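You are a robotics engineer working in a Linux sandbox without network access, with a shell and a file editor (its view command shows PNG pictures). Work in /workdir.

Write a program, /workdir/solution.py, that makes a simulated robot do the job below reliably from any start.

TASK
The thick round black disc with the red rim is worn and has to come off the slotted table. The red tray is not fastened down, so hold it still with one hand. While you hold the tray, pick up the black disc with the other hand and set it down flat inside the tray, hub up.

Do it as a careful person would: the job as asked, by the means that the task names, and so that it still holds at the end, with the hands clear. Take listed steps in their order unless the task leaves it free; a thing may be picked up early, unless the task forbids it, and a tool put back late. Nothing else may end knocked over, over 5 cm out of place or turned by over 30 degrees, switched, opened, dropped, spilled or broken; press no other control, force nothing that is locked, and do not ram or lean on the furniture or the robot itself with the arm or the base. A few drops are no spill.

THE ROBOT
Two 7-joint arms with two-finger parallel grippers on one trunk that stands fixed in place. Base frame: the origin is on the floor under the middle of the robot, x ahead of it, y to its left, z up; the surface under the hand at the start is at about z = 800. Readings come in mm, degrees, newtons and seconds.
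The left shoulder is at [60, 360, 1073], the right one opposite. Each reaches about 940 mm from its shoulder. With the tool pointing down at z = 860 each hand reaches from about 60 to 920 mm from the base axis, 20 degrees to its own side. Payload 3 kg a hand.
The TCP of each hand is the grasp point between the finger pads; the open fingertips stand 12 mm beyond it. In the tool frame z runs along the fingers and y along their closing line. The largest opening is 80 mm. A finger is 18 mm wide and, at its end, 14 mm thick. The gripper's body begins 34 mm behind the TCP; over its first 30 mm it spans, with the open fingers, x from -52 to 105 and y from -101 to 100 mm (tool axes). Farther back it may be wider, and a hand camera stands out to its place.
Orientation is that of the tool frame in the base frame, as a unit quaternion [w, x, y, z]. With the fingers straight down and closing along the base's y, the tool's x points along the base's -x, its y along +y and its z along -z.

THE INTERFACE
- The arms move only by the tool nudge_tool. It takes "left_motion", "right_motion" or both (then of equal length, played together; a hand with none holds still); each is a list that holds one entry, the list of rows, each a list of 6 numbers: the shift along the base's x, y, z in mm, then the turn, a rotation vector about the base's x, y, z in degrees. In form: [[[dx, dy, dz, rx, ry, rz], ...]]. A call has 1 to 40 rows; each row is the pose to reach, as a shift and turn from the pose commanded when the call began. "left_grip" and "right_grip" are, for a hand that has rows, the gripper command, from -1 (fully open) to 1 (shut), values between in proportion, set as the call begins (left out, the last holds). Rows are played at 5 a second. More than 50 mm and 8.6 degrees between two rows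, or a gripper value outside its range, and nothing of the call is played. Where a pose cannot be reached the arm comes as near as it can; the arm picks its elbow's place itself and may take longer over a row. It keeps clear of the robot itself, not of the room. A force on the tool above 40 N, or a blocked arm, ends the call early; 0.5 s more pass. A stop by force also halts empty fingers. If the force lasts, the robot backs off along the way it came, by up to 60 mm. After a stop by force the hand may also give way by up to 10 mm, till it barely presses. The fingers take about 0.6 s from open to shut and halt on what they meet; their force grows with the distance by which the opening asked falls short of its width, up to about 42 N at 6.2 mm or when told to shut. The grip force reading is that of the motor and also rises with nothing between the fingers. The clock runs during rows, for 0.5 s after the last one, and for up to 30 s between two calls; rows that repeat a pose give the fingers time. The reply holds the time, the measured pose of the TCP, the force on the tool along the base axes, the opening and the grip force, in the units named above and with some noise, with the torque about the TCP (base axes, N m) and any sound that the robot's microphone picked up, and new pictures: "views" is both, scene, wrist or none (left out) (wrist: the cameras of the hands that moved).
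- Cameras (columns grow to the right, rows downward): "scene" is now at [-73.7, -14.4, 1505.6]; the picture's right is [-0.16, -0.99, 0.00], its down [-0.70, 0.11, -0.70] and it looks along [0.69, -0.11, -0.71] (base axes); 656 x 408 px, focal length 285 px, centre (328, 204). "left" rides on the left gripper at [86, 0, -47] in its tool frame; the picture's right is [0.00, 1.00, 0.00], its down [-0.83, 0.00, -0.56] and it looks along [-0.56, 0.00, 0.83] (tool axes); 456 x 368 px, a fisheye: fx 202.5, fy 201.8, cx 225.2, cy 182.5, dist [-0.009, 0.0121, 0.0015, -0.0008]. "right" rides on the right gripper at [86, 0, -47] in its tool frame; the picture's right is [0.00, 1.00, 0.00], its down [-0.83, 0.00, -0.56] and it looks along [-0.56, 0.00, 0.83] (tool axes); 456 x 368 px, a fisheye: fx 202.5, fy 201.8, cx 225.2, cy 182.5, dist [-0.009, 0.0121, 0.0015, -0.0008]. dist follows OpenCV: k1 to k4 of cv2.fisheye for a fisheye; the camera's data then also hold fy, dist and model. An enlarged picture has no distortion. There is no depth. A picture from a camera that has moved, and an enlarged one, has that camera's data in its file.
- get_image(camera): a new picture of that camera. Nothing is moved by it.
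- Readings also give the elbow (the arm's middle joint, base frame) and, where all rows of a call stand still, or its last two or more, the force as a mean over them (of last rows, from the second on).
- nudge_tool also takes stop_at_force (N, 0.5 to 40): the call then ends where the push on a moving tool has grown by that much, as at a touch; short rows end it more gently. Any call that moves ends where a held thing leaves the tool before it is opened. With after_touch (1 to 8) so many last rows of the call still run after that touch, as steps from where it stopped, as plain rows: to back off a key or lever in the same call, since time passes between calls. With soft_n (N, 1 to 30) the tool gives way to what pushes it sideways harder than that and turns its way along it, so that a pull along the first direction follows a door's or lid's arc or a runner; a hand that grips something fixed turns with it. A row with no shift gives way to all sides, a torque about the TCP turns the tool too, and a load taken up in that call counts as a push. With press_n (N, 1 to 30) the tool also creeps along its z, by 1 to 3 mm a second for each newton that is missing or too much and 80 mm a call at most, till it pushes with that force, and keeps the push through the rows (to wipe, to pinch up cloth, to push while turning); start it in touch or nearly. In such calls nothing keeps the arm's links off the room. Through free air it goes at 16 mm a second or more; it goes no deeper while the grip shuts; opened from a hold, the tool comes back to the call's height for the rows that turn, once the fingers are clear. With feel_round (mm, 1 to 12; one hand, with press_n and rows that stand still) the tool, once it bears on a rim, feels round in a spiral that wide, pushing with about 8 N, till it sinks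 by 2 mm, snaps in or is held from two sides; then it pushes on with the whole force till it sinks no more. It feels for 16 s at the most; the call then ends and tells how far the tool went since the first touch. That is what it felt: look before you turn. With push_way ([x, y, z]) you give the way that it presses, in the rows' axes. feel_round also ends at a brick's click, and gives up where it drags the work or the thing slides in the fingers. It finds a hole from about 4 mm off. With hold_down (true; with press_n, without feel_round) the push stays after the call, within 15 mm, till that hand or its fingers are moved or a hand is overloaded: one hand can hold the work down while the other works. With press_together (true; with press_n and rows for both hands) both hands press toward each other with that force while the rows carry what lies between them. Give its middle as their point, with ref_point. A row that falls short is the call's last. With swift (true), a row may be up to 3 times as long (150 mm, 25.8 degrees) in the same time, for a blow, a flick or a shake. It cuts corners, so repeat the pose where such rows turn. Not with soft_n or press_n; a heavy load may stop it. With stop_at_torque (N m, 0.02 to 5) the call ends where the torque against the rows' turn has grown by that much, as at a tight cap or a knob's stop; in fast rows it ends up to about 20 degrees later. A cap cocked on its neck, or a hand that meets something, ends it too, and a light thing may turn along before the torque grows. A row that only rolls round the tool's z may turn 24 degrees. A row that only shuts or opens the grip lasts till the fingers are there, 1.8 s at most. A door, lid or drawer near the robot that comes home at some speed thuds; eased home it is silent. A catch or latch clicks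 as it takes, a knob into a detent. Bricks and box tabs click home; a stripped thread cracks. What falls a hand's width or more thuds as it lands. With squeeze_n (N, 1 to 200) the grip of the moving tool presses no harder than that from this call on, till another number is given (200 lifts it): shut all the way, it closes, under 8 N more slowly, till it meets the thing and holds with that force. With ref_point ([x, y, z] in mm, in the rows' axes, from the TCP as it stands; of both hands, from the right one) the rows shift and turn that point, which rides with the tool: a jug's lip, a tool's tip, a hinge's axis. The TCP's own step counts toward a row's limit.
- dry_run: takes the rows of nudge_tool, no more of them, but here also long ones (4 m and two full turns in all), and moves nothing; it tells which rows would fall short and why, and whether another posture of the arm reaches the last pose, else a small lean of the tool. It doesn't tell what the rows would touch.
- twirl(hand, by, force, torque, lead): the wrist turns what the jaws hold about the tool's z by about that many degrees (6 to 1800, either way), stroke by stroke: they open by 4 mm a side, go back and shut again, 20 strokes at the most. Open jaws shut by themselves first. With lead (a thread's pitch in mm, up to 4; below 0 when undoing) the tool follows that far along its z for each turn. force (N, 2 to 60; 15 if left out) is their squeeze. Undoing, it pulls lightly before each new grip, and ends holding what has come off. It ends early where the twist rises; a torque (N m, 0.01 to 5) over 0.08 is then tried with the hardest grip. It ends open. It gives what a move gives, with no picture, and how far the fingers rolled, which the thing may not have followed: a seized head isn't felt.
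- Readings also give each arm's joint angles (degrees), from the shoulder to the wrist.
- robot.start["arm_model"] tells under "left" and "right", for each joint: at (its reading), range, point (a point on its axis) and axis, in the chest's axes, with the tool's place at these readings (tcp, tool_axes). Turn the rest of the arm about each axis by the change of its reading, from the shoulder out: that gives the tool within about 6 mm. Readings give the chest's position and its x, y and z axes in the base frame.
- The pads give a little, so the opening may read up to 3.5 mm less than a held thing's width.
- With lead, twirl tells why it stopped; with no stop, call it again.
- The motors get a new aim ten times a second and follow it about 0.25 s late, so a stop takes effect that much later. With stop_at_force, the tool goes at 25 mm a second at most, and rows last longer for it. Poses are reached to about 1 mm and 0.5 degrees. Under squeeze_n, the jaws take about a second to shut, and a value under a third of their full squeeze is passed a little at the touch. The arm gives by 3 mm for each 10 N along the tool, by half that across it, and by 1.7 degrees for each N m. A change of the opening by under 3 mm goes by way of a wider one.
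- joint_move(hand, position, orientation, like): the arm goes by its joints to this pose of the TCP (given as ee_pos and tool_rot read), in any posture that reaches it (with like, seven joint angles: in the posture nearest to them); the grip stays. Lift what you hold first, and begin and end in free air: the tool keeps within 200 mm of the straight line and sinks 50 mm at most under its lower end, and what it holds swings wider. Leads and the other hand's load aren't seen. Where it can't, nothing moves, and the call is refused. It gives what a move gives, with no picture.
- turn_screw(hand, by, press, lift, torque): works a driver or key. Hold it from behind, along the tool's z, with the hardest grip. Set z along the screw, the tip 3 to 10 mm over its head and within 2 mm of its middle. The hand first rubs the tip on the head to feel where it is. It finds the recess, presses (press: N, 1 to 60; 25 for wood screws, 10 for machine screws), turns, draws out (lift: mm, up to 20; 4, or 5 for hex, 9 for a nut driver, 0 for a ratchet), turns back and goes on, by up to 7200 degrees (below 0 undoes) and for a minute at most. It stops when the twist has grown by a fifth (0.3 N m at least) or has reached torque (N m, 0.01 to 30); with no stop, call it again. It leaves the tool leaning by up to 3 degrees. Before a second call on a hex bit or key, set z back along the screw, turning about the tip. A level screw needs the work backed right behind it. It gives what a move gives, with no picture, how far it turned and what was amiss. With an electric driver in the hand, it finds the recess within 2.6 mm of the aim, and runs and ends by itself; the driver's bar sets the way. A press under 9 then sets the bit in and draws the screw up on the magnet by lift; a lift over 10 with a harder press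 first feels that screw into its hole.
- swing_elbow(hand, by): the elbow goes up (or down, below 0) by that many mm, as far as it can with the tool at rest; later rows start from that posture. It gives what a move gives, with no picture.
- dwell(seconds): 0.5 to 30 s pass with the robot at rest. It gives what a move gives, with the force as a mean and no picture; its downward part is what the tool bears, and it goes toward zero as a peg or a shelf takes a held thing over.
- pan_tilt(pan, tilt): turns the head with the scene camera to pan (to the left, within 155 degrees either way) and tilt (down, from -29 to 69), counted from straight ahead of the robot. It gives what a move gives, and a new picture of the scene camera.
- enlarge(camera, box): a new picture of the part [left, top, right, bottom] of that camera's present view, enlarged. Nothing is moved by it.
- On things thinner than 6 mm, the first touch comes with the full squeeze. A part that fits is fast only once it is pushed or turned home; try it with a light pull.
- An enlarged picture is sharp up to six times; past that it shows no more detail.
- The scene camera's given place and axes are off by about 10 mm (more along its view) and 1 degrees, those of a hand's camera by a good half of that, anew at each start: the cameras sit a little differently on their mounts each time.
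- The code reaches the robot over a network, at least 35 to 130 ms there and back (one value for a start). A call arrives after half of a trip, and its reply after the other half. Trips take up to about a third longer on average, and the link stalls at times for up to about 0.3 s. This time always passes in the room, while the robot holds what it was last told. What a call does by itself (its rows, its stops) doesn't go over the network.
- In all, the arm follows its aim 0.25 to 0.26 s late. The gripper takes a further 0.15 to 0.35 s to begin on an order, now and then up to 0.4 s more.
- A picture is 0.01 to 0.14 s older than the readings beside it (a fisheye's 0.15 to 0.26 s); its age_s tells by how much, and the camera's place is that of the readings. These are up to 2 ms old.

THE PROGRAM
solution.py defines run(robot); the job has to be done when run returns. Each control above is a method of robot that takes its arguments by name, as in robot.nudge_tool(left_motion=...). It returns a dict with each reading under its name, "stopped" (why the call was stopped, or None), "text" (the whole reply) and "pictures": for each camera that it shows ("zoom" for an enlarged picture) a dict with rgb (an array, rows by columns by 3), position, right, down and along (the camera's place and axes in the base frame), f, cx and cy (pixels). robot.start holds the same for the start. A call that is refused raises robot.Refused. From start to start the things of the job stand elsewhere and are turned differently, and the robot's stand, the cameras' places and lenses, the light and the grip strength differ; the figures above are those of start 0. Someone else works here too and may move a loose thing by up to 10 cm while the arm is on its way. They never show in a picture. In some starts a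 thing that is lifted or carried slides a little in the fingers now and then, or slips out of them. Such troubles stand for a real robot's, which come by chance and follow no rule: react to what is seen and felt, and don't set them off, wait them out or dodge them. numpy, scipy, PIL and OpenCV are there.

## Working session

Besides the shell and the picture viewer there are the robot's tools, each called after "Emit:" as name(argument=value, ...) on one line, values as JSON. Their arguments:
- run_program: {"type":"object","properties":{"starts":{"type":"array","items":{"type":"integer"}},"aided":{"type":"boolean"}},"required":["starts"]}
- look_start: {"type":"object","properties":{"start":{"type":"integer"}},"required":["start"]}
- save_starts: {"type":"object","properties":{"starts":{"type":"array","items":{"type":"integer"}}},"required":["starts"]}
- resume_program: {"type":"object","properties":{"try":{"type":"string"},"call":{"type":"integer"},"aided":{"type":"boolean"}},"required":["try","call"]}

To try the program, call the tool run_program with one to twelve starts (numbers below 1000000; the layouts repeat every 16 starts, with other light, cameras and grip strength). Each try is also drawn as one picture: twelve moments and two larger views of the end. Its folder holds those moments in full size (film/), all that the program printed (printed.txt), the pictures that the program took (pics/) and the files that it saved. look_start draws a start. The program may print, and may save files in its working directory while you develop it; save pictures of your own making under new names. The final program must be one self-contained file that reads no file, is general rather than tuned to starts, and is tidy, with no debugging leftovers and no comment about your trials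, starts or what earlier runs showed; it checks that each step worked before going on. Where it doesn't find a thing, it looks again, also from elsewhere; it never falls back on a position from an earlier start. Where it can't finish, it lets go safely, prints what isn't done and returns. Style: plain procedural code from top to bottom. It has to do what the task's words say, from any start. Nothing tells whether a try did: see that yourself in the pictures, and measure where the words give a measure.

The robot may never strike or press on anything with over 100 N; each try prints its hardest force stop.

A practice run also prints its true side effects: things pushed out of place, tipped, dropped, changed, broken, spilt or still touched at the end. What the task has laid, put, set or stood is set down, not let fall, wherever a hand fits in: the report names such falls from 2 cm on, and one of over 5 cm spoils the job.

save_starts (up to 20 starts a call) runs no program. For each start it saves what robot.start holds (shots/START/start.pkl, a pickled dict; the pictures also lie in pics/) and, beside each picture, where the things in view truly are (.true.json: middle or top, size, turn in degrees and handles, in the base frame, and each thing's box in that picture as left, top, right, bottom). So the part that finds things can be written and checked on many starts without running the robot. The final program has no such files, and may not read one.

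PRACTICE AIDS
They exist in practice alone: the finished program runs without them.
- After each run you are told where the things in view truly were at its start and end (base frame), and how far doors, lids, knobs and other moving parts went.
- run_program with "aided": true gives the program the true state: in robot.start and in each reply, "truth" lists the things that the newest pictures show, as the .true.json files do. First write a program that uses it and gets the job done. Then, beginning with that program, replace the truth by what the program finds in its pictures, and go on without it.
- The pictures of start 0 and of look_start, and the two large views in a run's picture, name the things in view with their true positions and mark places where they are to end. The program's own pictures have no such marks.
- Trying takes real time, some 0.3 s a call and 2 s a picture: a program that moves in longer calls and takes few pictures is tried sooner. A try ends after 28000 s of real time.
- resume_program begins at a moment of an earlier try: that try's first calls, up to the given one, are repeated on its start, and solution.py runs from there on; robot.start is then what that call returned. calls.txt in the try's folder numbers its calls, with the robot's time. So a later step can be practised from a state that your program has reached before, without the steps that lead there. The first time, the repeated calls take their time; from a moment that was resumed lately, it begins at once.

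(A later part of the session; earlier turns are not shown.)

View /workdir/pics/m_scene0.png

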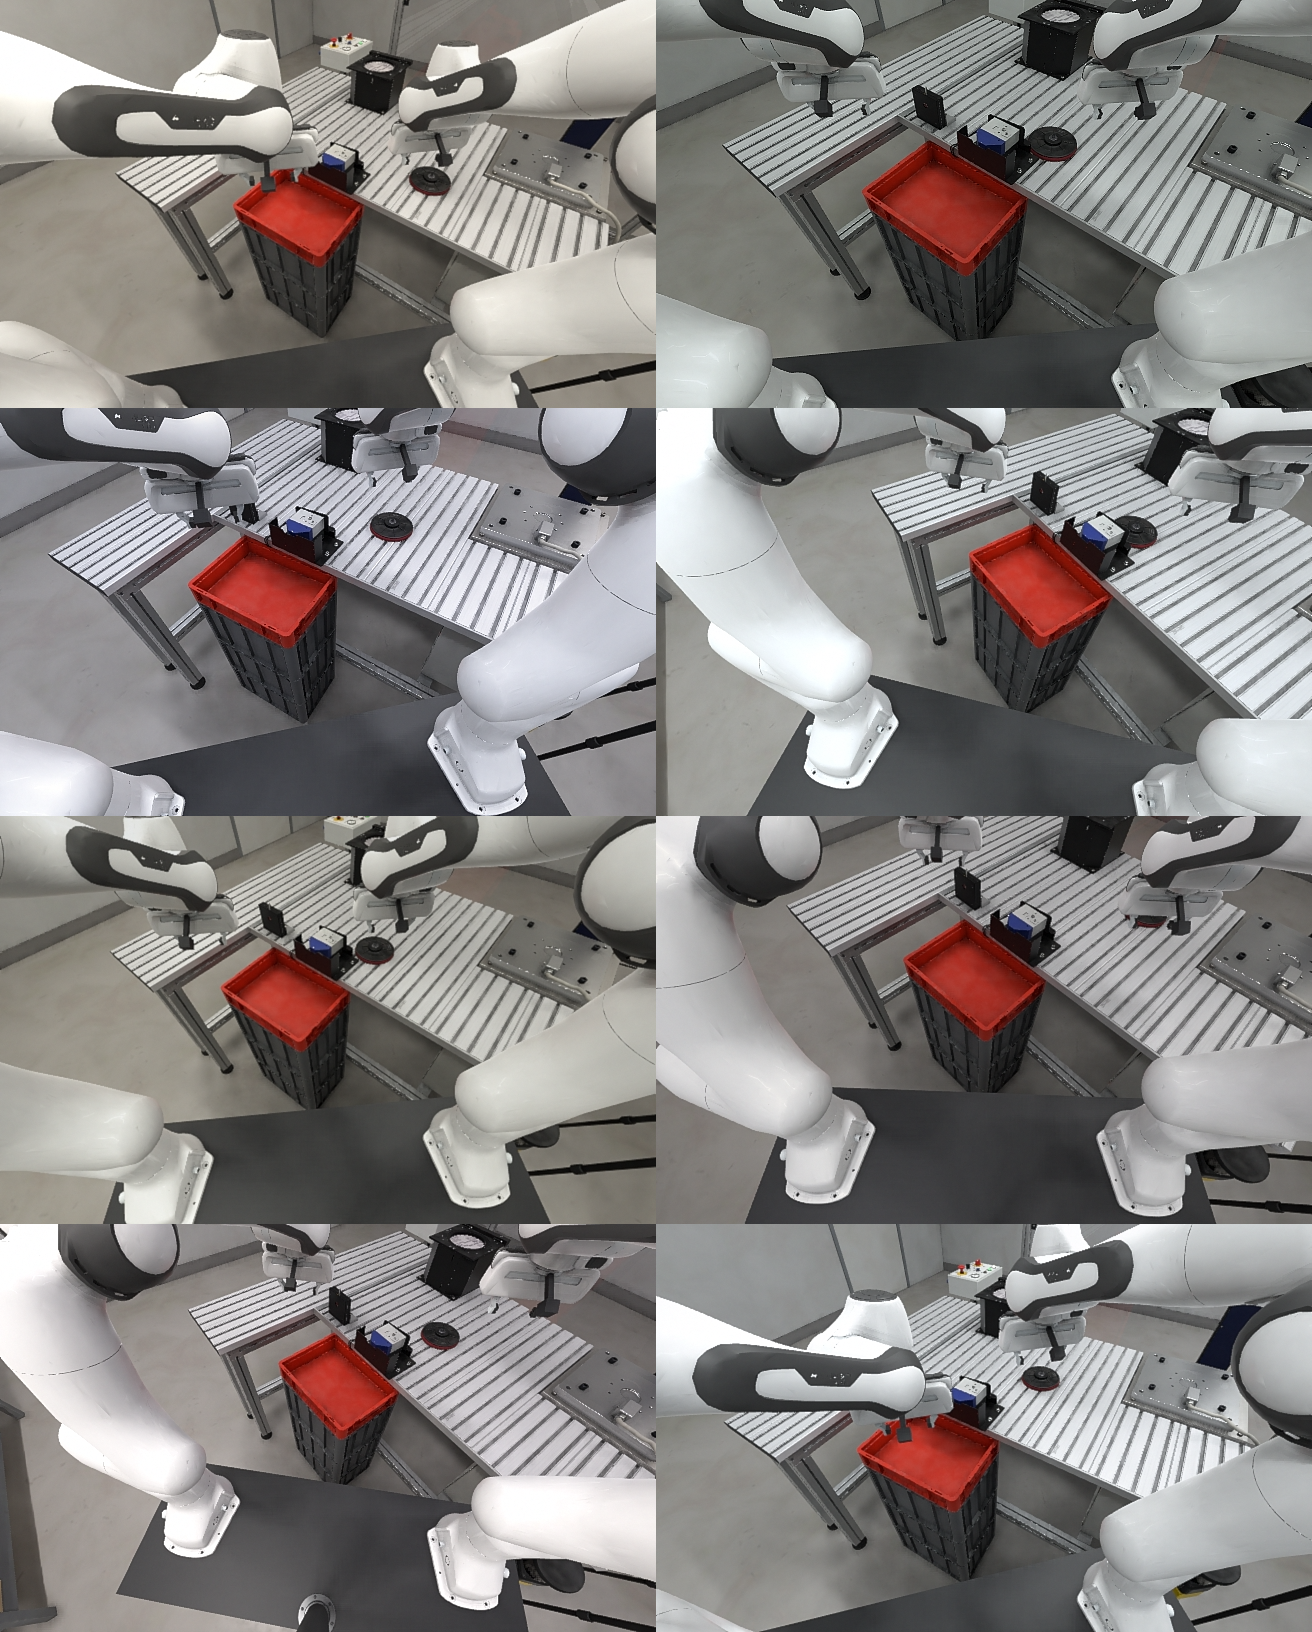

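View /workdir/pics/m_scene1.png

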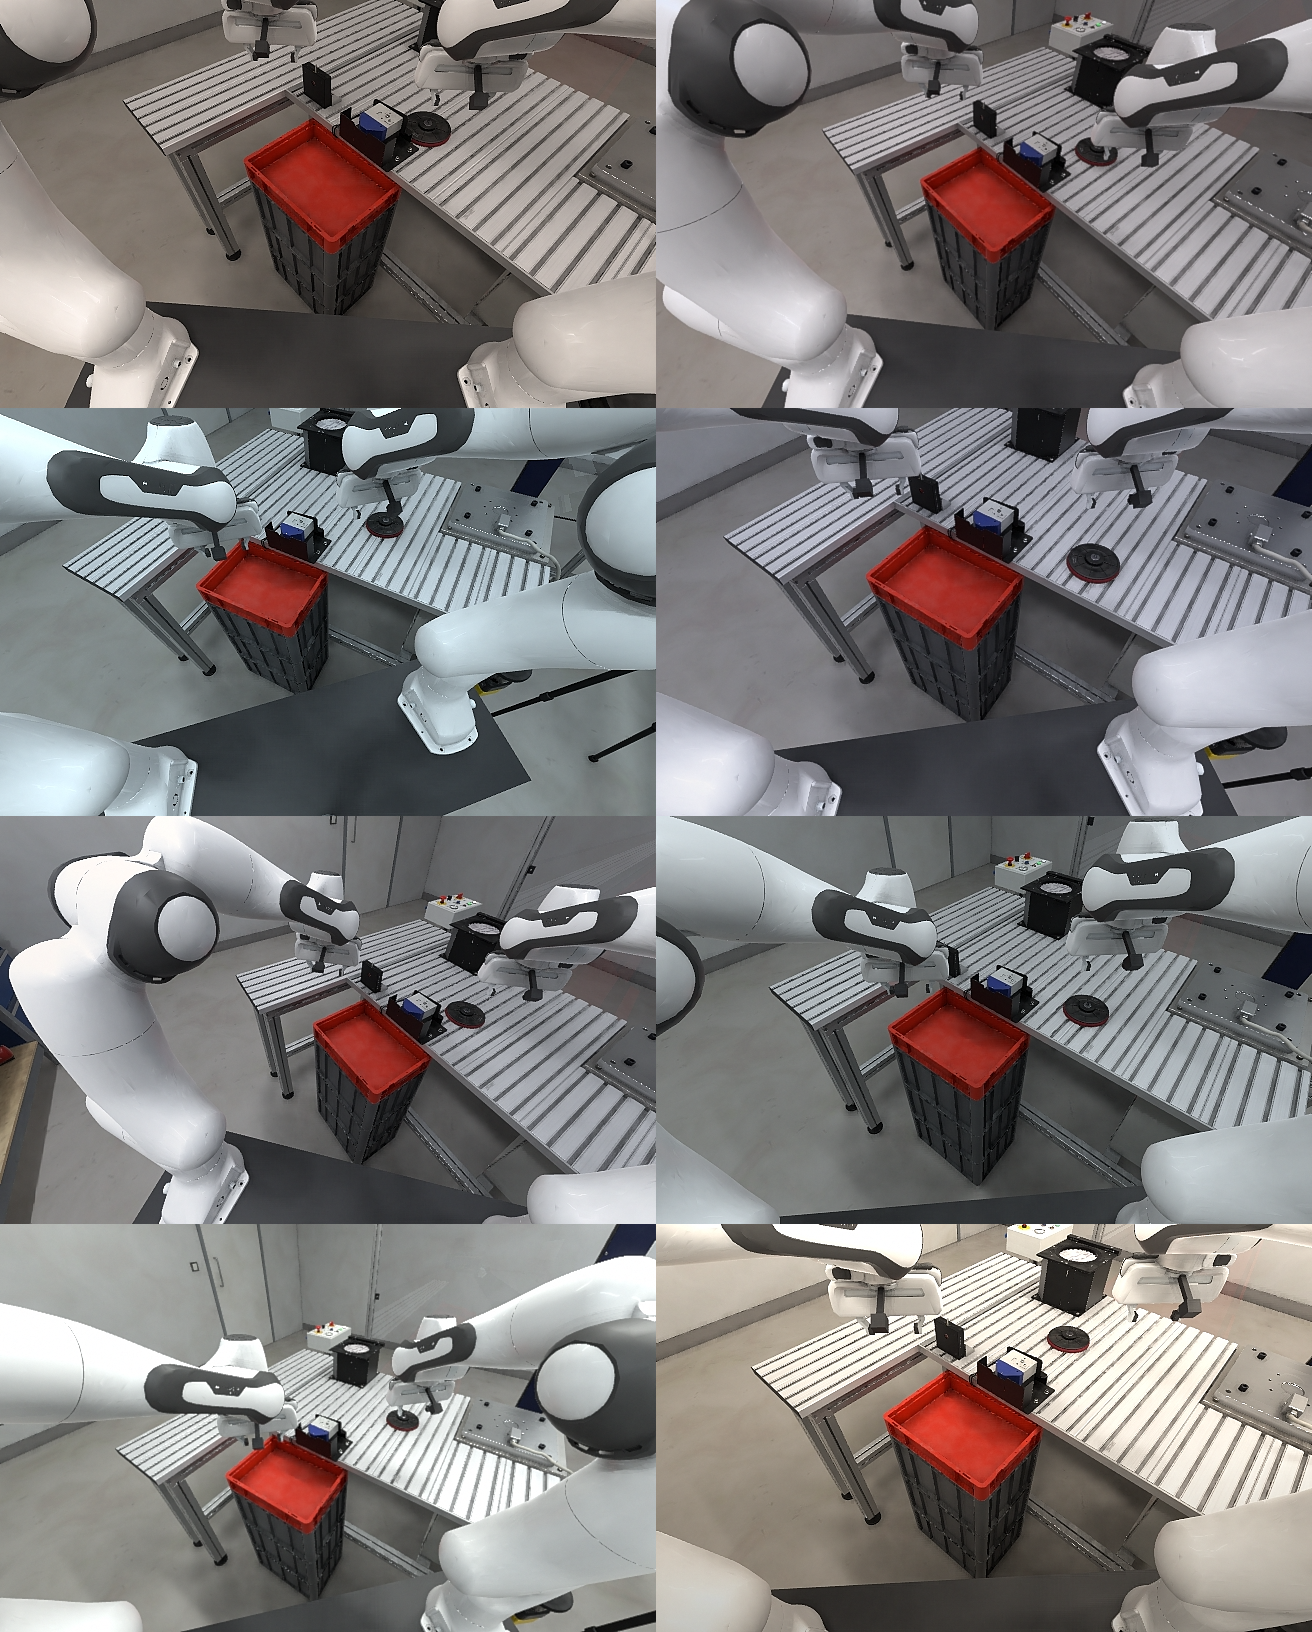

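View /workdir/pics/m_right.png

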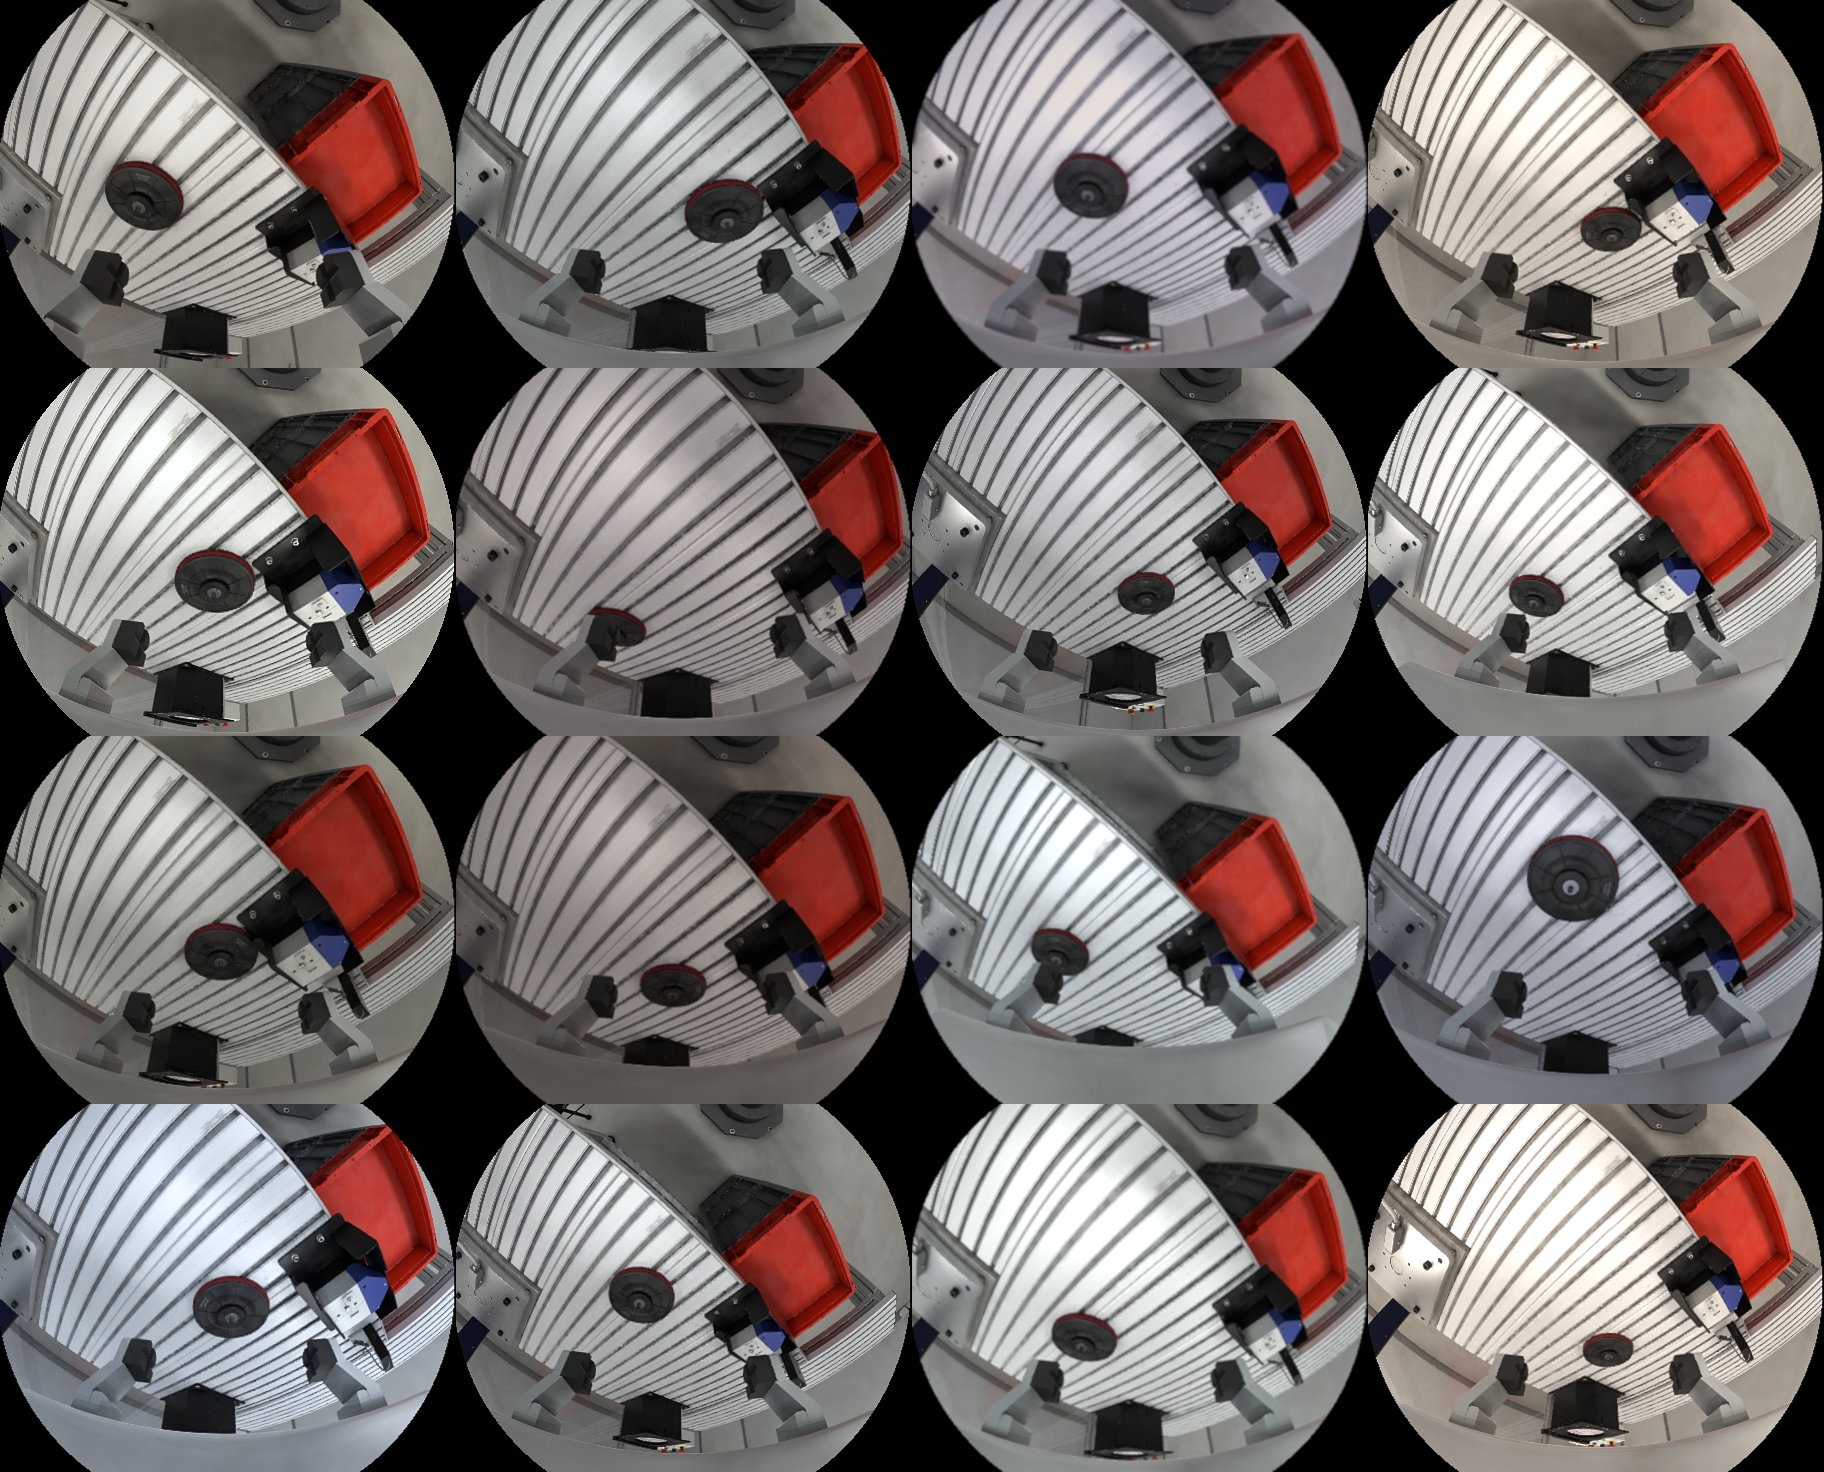

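View /workdir/pics/m_left.png

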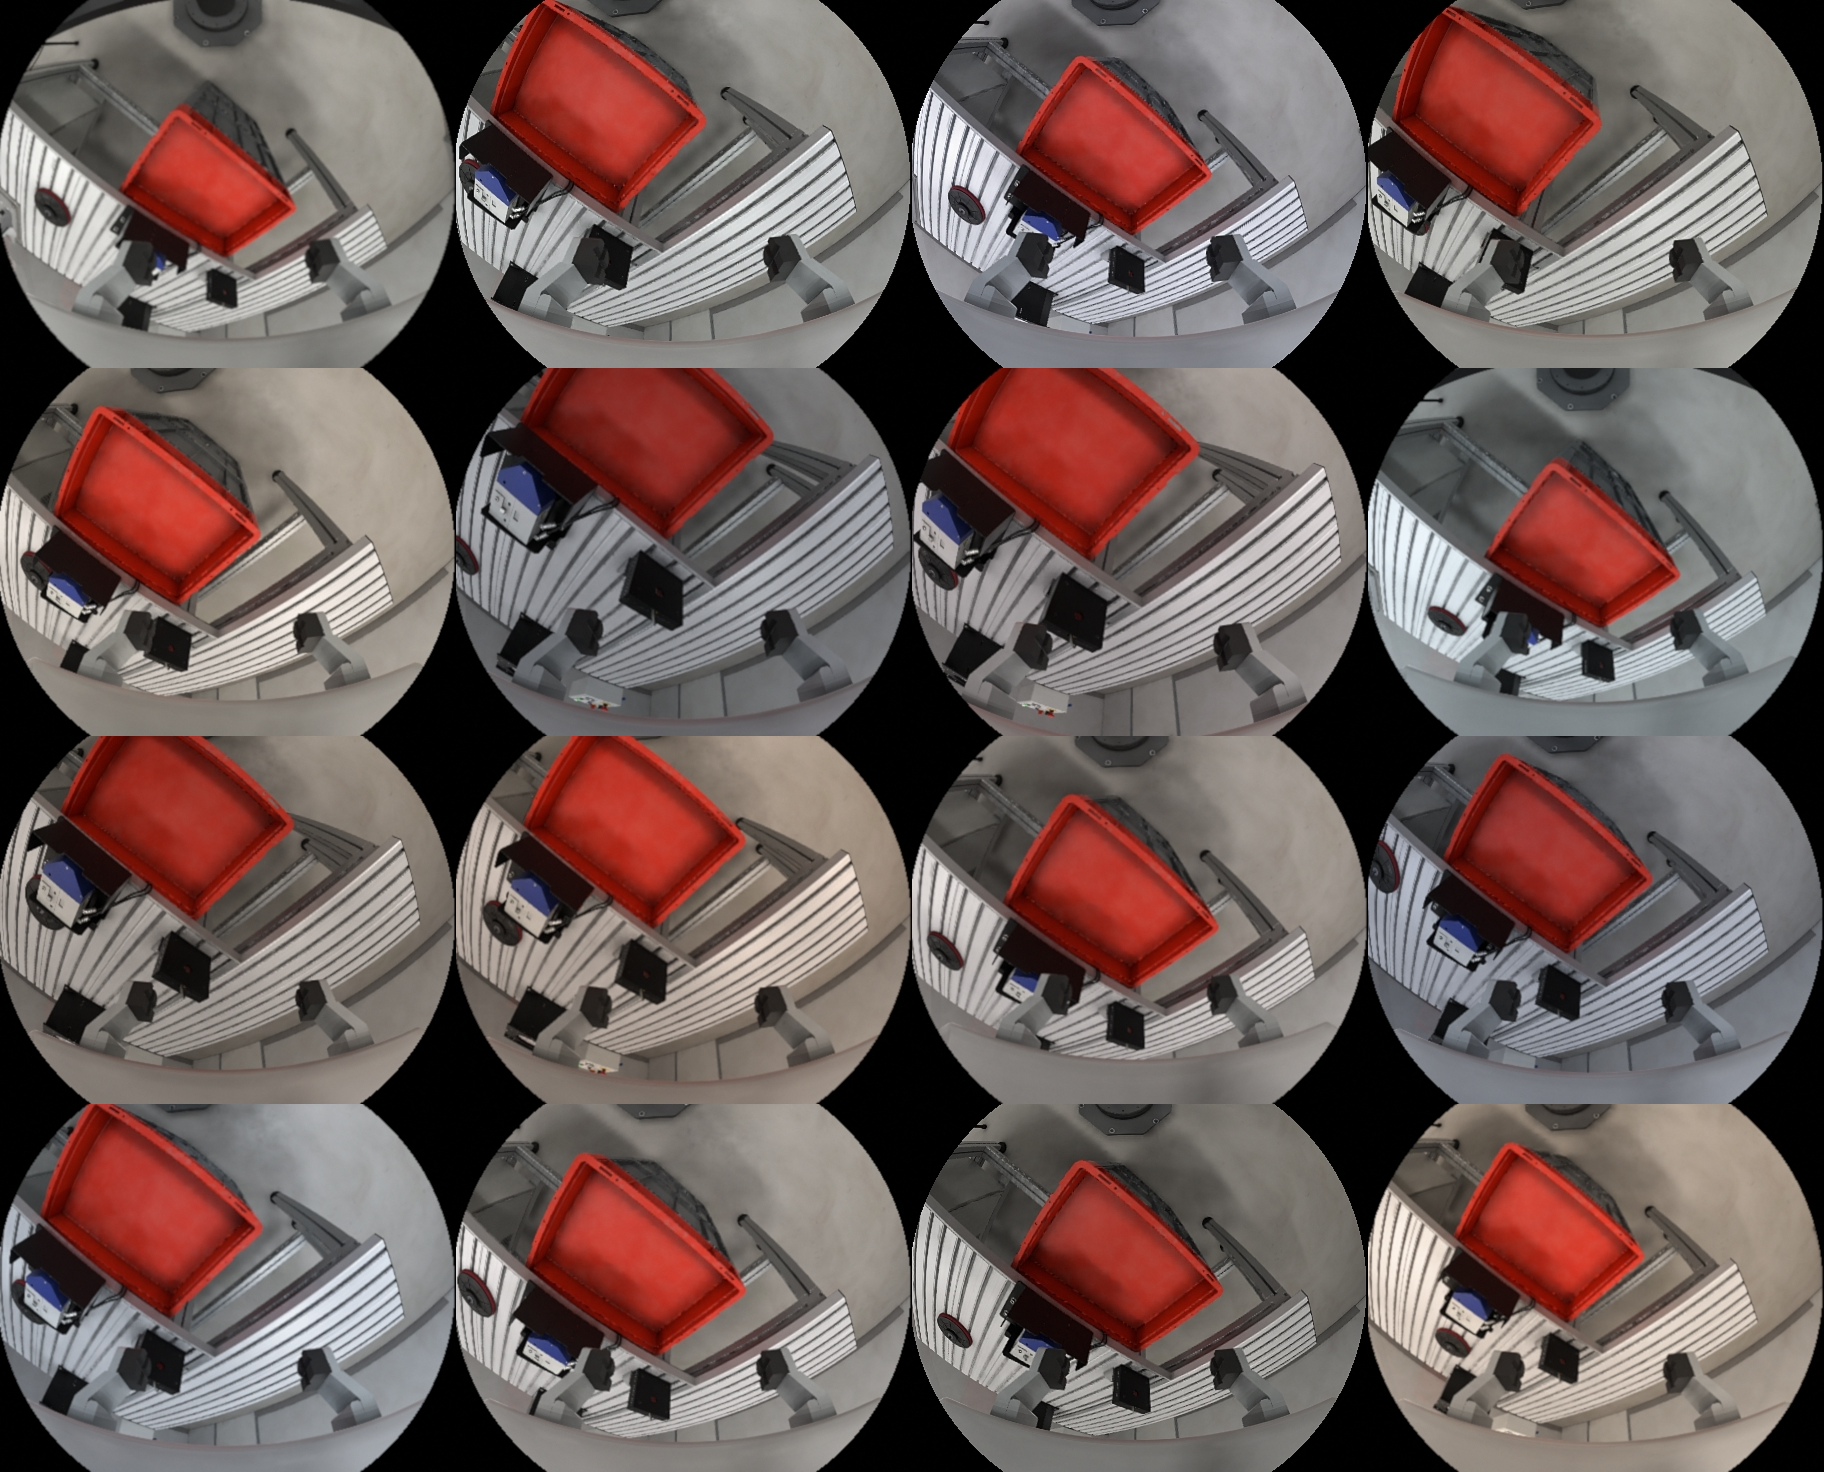

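```bash
cd /workdir; cat > lib_dev.py <<'EOF'
import numpy as np, pickle
from scipy.spatial.transform import Rotation as Rot
def rot_of(s, hand):
    w, x, y, z = s[hand + "_tool_rot"]
    return Rot.from_quat([x, y, z, w])
def down(yaw, tilt=0.0):
    return Rot.from_euler("z", yaw, degrees=True) * Rot.from_euler("y", 180 + tilt, degrees=True)
def move(robot, s, hand, pos, rot=None, step=40.0, **kw):
    d = np.array(pos, float) - np.array(s[hand + "_ee_pos"])
    rv = np.zeros(3) if rot is None else (rot * rot_of(s, hand).inv()).as_rotvec(degrees=True)
    n = int(max(1, np.ceil(np.linalg.norm(d) / step), np.ceil(np.linalg.norm(rv) / 8)))
    rows = [[float(v) for v in np.r_[d, rv] * k / n] for k in range(1, n + 1)]
    rows.append(rows[-1])
    r = robot.nudge_tool(**{hand + "_motion": [rows]}, **kw)
    print(hand, np.round(pos, 1), "->", r[hand + "_ee_pos"], r["stopped"], r[hand + "_force"], r[hand + "_opening"], r[hand+"_joint angles"])
    return r
EOF
cat lib_dev.py > solution.py; cat >> solution.py <<'EOF'
def run(robot):
    s = robot.start
    T = {}
    for o in s["truth"]:
        T.setdefault(o["name"], o)
    print(s["truth"])
    d = np.array(T["round black disc"]["centre"]); t = np.array(T["red tray"]["centre"])
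    u = np.array([np.cos(np.radians(47)), np.sin(np.radians(47)), 0]); v = np.array([-u[1], u[0], 0])
    s = move(robot, s, "right", [d[0], d[1], 950], down(0), views="wrist")
    s = move(robot, s, "right", [d[0], d[1], 880], down(0), views="wrist")
    robot.enlarge(camera="right", box=[130, 90, 330, 290])
    s = move(robot, s, "right", [d[0]-60, d[1], 860], down(0), views="wrist")
    robot.enlarge(camera="right", box=[130, 150, 330, 310])
    s = move(robot, s, "right", [d[0]-130, d[1], 830], down(0), views="wrist")
    robot.enlarge(camera="right", box=[150, 220, 300, 340])
    s = move(robot, s, "right", [d[0]+80, d[1], 950], down(0), views="wrist")
    s = move(robot, s, "left", [t[0], t[1], 1050], down(0), views="wrist")
    p = t + 60*v
    s = move(robot, s, "left", [p[0], p[1], 1000], down(-43), views="wrist")
    s = move(robot, s, "left", [p[0], p[1], 900], down(-43), views="wrist")
    p = t + 150*v
    s = move(robot, s, "left", [p[0], p[1], 850], down(-43), views="wrist")
    p = t + 137*v + 100*u
    s = move(robot, s, "left", [p[0], p[1], 900], down(47), views="wrist")
    s = move(robot, s, "left", [p[0], p[1], 800], down(47), views="both")
    p = t + 188*u + 50*v
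    s = move(robot, s, "left", [p[0], p[1], 850], down(47), views="both")
    s = move(robot, s, "left", [p[0], p[1], 850], down(-43), views="both")
    s = move(robot, s, "left", [p[0], p[1], 800], down(-43), views="both")
EOF
```

```text
(no output)
```

Emit:
run_program(starts=[0], aided=true)

```text
start 0: the program ran to its end; ended at 27 s after 17 calls; force stops 0; side effects: none; picture: runs/003_start0/film.png
truly, at the start (base frame, mm): red tray middle [649.0, -19.0, 717.0], turned 137.0 degrees; round black disc middle [640.0, -503.0, 821.0], turned -140.0 degrees; red tray top [649.0, -19.0, 684.0], turned 137.0 degrees; worn sanding disc middle [640.0, -503.0, 800.0], turned -95.0 degrees; blue clamp jaw middle [715.0, -149.0, 867.0], slid to 0.0 (shut 0.0, open 5.0)
truly, at the end (base frame, mm): red tray middle [649.0, -19.0, 717.0], turned 137.0 degrees; round black disc middle [640.0, -503.0, 821.0], turned -140.0 degrees; red tray top [649.0, -19.0, 684.0], turned 137.0 degrees; worn sanding disc middle [640.0, -503.0, 800.0], turned -95.0 degrees; grey stacking crate middle [650.0, -20.0, 570.0], turned 137.0 degrees; blue clamp jaw middle [715.0, -149.0, 867.0], slid to 0.0 (shut 0.0, open 5.0)
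truly, parts that move: blue clamp jaw slides from 0 (shut) to 5 (open) mm: 0 at the start, 0 to 0 on the way, 0 at the end
[{'name': 'red tray', 'centre': [649.0, -19.0, 717.0], 'size': [298.0, 398.0, 75.0], 'yaw': 137.0, 'tilt': 0, 'foot_top_z': [679.0, 754.0]}, {'name': 'round black disc', 'centre': [640.0, -503.0, 821.0], 'size': [149.0, 149.0, 39.0], 'yaw': -140.0, 'tilt': 0, 'foot_top_z': [801.0, 840.0]}, {'name': 'red tray', 'top': [649.0, -19.0, 684.0], 'size': [250.0, 356.0], 'yaw': 137.0}, {'name': 'worn sanding disc', 'centre': [640.0, -503.0, 800.0], 'size': [150.0, 150.0, 1.0], 'yaw': -95.0, 'tilt': 180, 'foot_top_z': [800.0, 801.0]}, {'name': 'blue clamp jaw', 'centre': [715.0, -149.0, 867.0], 'moves': 'slides', 'axis': [-0.71, 0.71, 0.0], 'now': 0.0, 'shut_open': [0.0, 5.0]}]
right [ 640. -503.  950.] -> [637.4, -503.2, 948.3] None [0.4, 0.5, 0.0] 79.8 [-7.2, 16.4, -7.0, 116.1, 2.7, 47.7, -15.7]
right [ 640. -503.  880.] -> [640.1, -503.9, 880.4] None [0.1, -0.1, 0.3] 79.8 [-7.7, 23.5, -6.3, 117.0, 3.9, 39.8, -16.6]
right [ 580. -503.  860.] -> [580.3, -502.5, 860.8] None [0.7, 0.4, 1.1] 79.8 [-8.3, 18.1, -6.7, 129.7, 3.9, 32.3, -18.0]
right [ 510. -503.  830.] -> [511.0, -502.7, 828.5] None [0.5, -0.1, 0.6] 79.8 [-9.9, 14.9, -7.0, 142.5, 4.6, 22.8, -20.9]
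right [ 720. -503.  950.] -> [719.5, -501.6, 953.1] None [-0.4, 0.0, -0.2] 79.8 [-7.2, 28.8, -5.7, 96.0, 3.3, 55.5, -14.1]
left [ 649.  -19. 1050.] -> [649.2, -17.5, 1049.7] None [0.4, 0.8, 0.3] 79.8 [29.9, 28.5, 3.5, 81.7, -1.8, 70.0, 33.6]
left [ 605.1   21.9 1000. ] -> [605.0, 21.0, 1000.2] None [-0.1, -0.2, 1.2] 79.8 [23.4, 20.0, 9.4, 102.5, -3.9, 57.7, -8.6]
left [605.1  21.9 900. ] -> [605.1, 20.7, 898.4] None [0.1, 0.6, 0.0] 79.8 [23.9, 28.2, 8.7, 106.2, -5.8, 46.0, -7.3]
left [539.3  83.3 850. ] -> [540.5, 85.7, 851.2] None [0.4, 1.2, -0.2] 79.8 [21.0, 21.3, 8.4, 126.5, -5.5, 32.7, -9.4]
left [617.  147.6 900. ] -> [615.8, 145.6, 900.0] None [0.5, 0.3, 0.7] 79.8 [28.3, 21.2, -7.4, 117.1, 4.4, 42.0, 64.7]
left [617.  147.6 800. ] -> [615.2, 147.7, 799.4] None [0.0, 0.2, 0.4] 79.8 [28.7, 32.9, -7.5, 116.6, 7.4, 31.1, 63.1]
left [740.6 152.6 850. ] -> [742.2, 152.8, 848.7] None [-0.3, -0.6, -0.2] 79.8 [23.2, 44.4, -7.8, 86.4, 7.3, 49.6, 59.8]
left [740.6 152.6 850. ] -> [741.1, 152.9, 852.1] None [0.2, 0.0, 0.3] 79.8 [10.1, 44.0, 8.5, 86.8, -8.1, 49.7, -21.5]
left [740.6 152.6 800. ] -> [740.1, 151.5, 799.4] None [0.0, 0.7, 0.2] 79.8 [10.3, 49.3, 8.2, 85.7, -8.4, 45.5, -21.3]
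```

```bash
cd /workdir; ls runs/003_start0 runs/003_start0/pics; cat runs/003_start0/calls.txt | cut -c1-200; cat runs/003_start0/pics/003*.json; python3 -c "
from PIL import Image; import glob
for f in sorted(glob.glob('runs/003_start0/pics/*.png')): print(f, Image.open(f).size)"
```

```text
runs/003_start0:
calls.txt
film
film.png
pics
printed.txt
solution.py

runs/003_start0/pics:
000_left.json
000_left.png
000_right.json
000_right.png
000_scene.json
000_scene.png
001_right.json
001_right.png
002_right.json
002_right.png
003_zoom.json
003_zoom.png
004_right.json
004_right.png
005_zoom.json
005_zoom.png
006_right.json
006_right.png
008_zoom.json
008_zoom.png
009_right.json
009_right.png
010_left.json
010_left.png
011_left.json
011_left.png
013_left.json
013_left.png
014_left.json
014_left.png
015_left.json
015_left.png
017_left.json
017_left.png
017_scene.json
017_scene.png
018_left.json
018_left.png
018_scene.json
018_scene.png
019_left.json
019_left.png
019_scene.json
019_scene.png
020_left.json
020_left.png
020_scene.json
020_scene.png
1 2.2 s nudge_tool
2 3.4 s nudge_tool
3 3.5 s enlarge
4 4.8 s nudge_tool
5 4.9 s enlarge
6 6.2 s nudge_tool
7 6.3 s enlarge
8 8.6 s nudge_tool
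9 10.8 s nudge_tool
10 12.9 s nudge_tool
11 14.3 s nudge_tool
12 15.8 s nudge_tool
13 19.0 s nudge_tool
14 20.5 s nudge_tool
15 22.1 s nudge_tool
16 25.4 s nudge_tool
17 26.9 s nudge_tool
{"position": [553.0, -503.2, 927.8], "right": [-0.0003, 1.0, -0.0007], "down": [0.8281, 0.0006, 0.5607], "along": [0.5607, -0.0004, -0.8281], "f": 376.4, "cx": 214.6, "cy": 207.2, "age_s": 0.187}runs/003_start0/pics/000_left.png (456, 368)
runs/003_start0/pics/000_right.png (456, 368)
runs/003_start0/pics/000_scene.png (656, 408)
runs/003_start0/pics/001_right.png (456, 368)
runs/003_start0/pics/002_right.png (456, 368)
runs/003_start0/pics/003_zoom.png (456, 456)
runs/003_start0/pics/004_right.png (456, 368)
runs/003_start0/pics/005_zoom.png (456, 456)
runs/003_start0/pics/006_right.png (456, 368)
runs/003_start0/pics/008_zoom.png (456, 456)
runs/003_start0/pics/009_right.png (456, 368)
runs/003_start0/pics/010_left.png (456, 368)
runs/003_start0/pics/011_left.png (456, 368)
runs/003_start0/pics/013_left.png (456, 368)
runs/003_start0/pics/014_left.png (456, 368)
runs/003_start0/pics/015_left.png (456, 368)
runs/003_start0/pics/017_left.png (456, 368)
runs/003_start0/pics/017_scene.png (656, 408)
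runs/003_start0/pics/018_left.png (456, 368)
runs/003_start0/pics/018_scene.png (656, 408)
runs/003_start0/pics/019_left.png (456, 368)
runs/003_start0/pics/019_scene.png (656, 408)
runs/003_start0/pics/020_left.png (456, 368)
runs/003_start0/pics/020_scene.png (656, 408)
```

View /workdir/runs/003_start0/film.png

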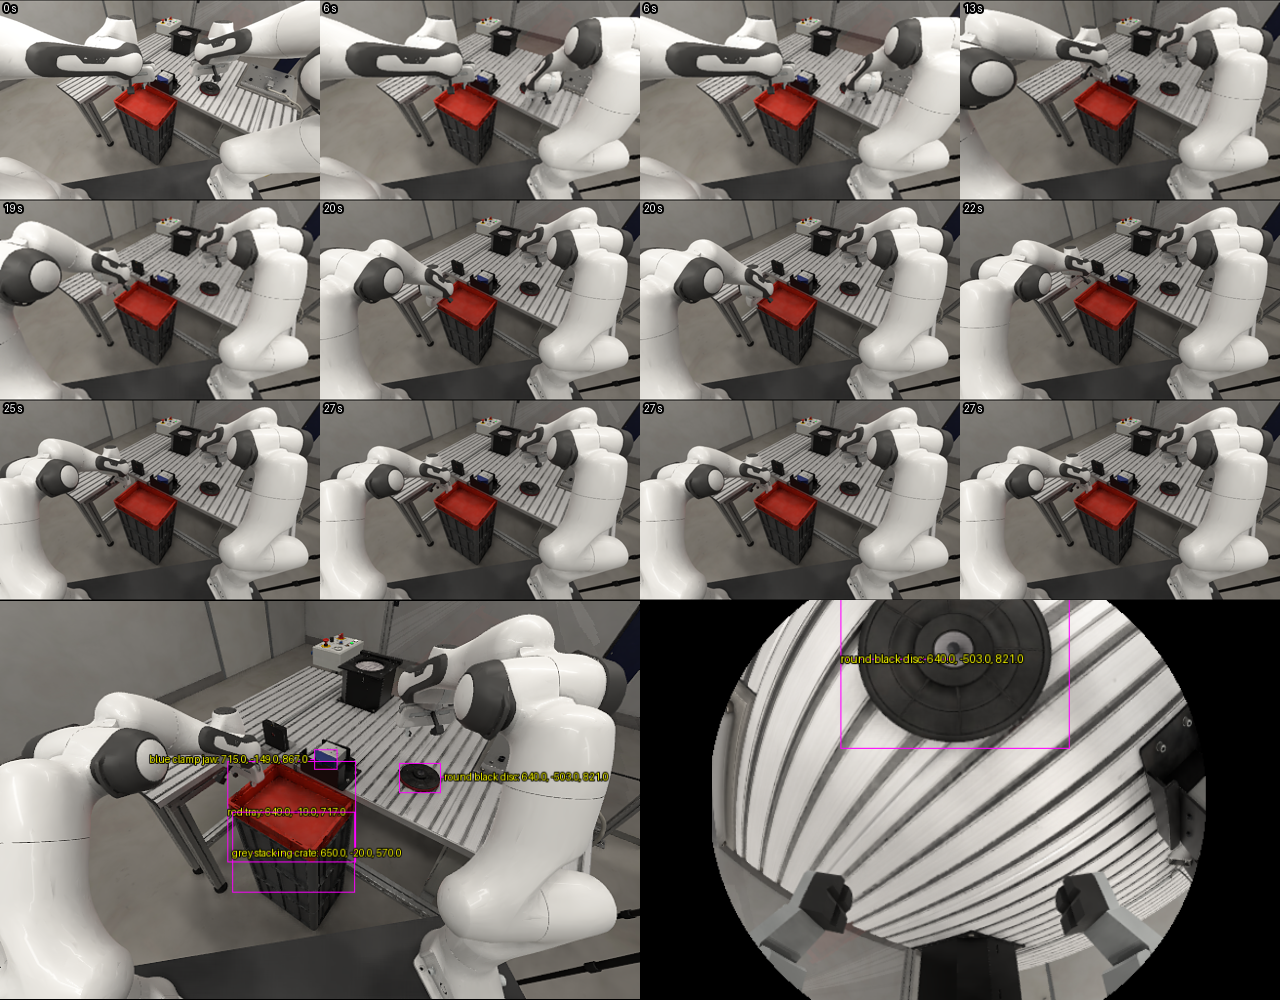

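```bash
cd /workdir; cat > mont.py <<'EOF'
import sys
from PIL import Image, ImageDraw
out, cols, scale = sys.argv[1], int(sys.argv[2]), float(sys.argv[3])
ims=[Image.open(f).convert('RGB') for f in sys.argv[4:]]
ims=[i.resize((int(i.width*scale),int(i.height*scale)),Image.LANCZOS) for i in ims]
w=max(i.width for i in ims);h=max(i.height for i in ims)
M=Image.new('RGB',(w*cols,h*((len(ims)+cols-1)//cols)))
for k,i in enumerate(ims):
    ImageDraw.Draw(i).text((2,2),'/'.join(sys.argv[4+k].split('/')[-3:]),fill=(255,255,0))
    M.paste(i,(k%cols*w,k//cols*h))
M.save(out)
EOF
P=runs/003_start0/pics; python3 mont.py pics/a.png 3 1.2 $P/001_right.png $P/002_right.png $P/003_zoom.png $P/005_zoom.png $P/006_right.png $P/008_zoom.png;  python3 mont.py pics/b.png 3 1.2 $P/01[0-9]_left.png $P/020_left.png
```

```text
(no output)
```

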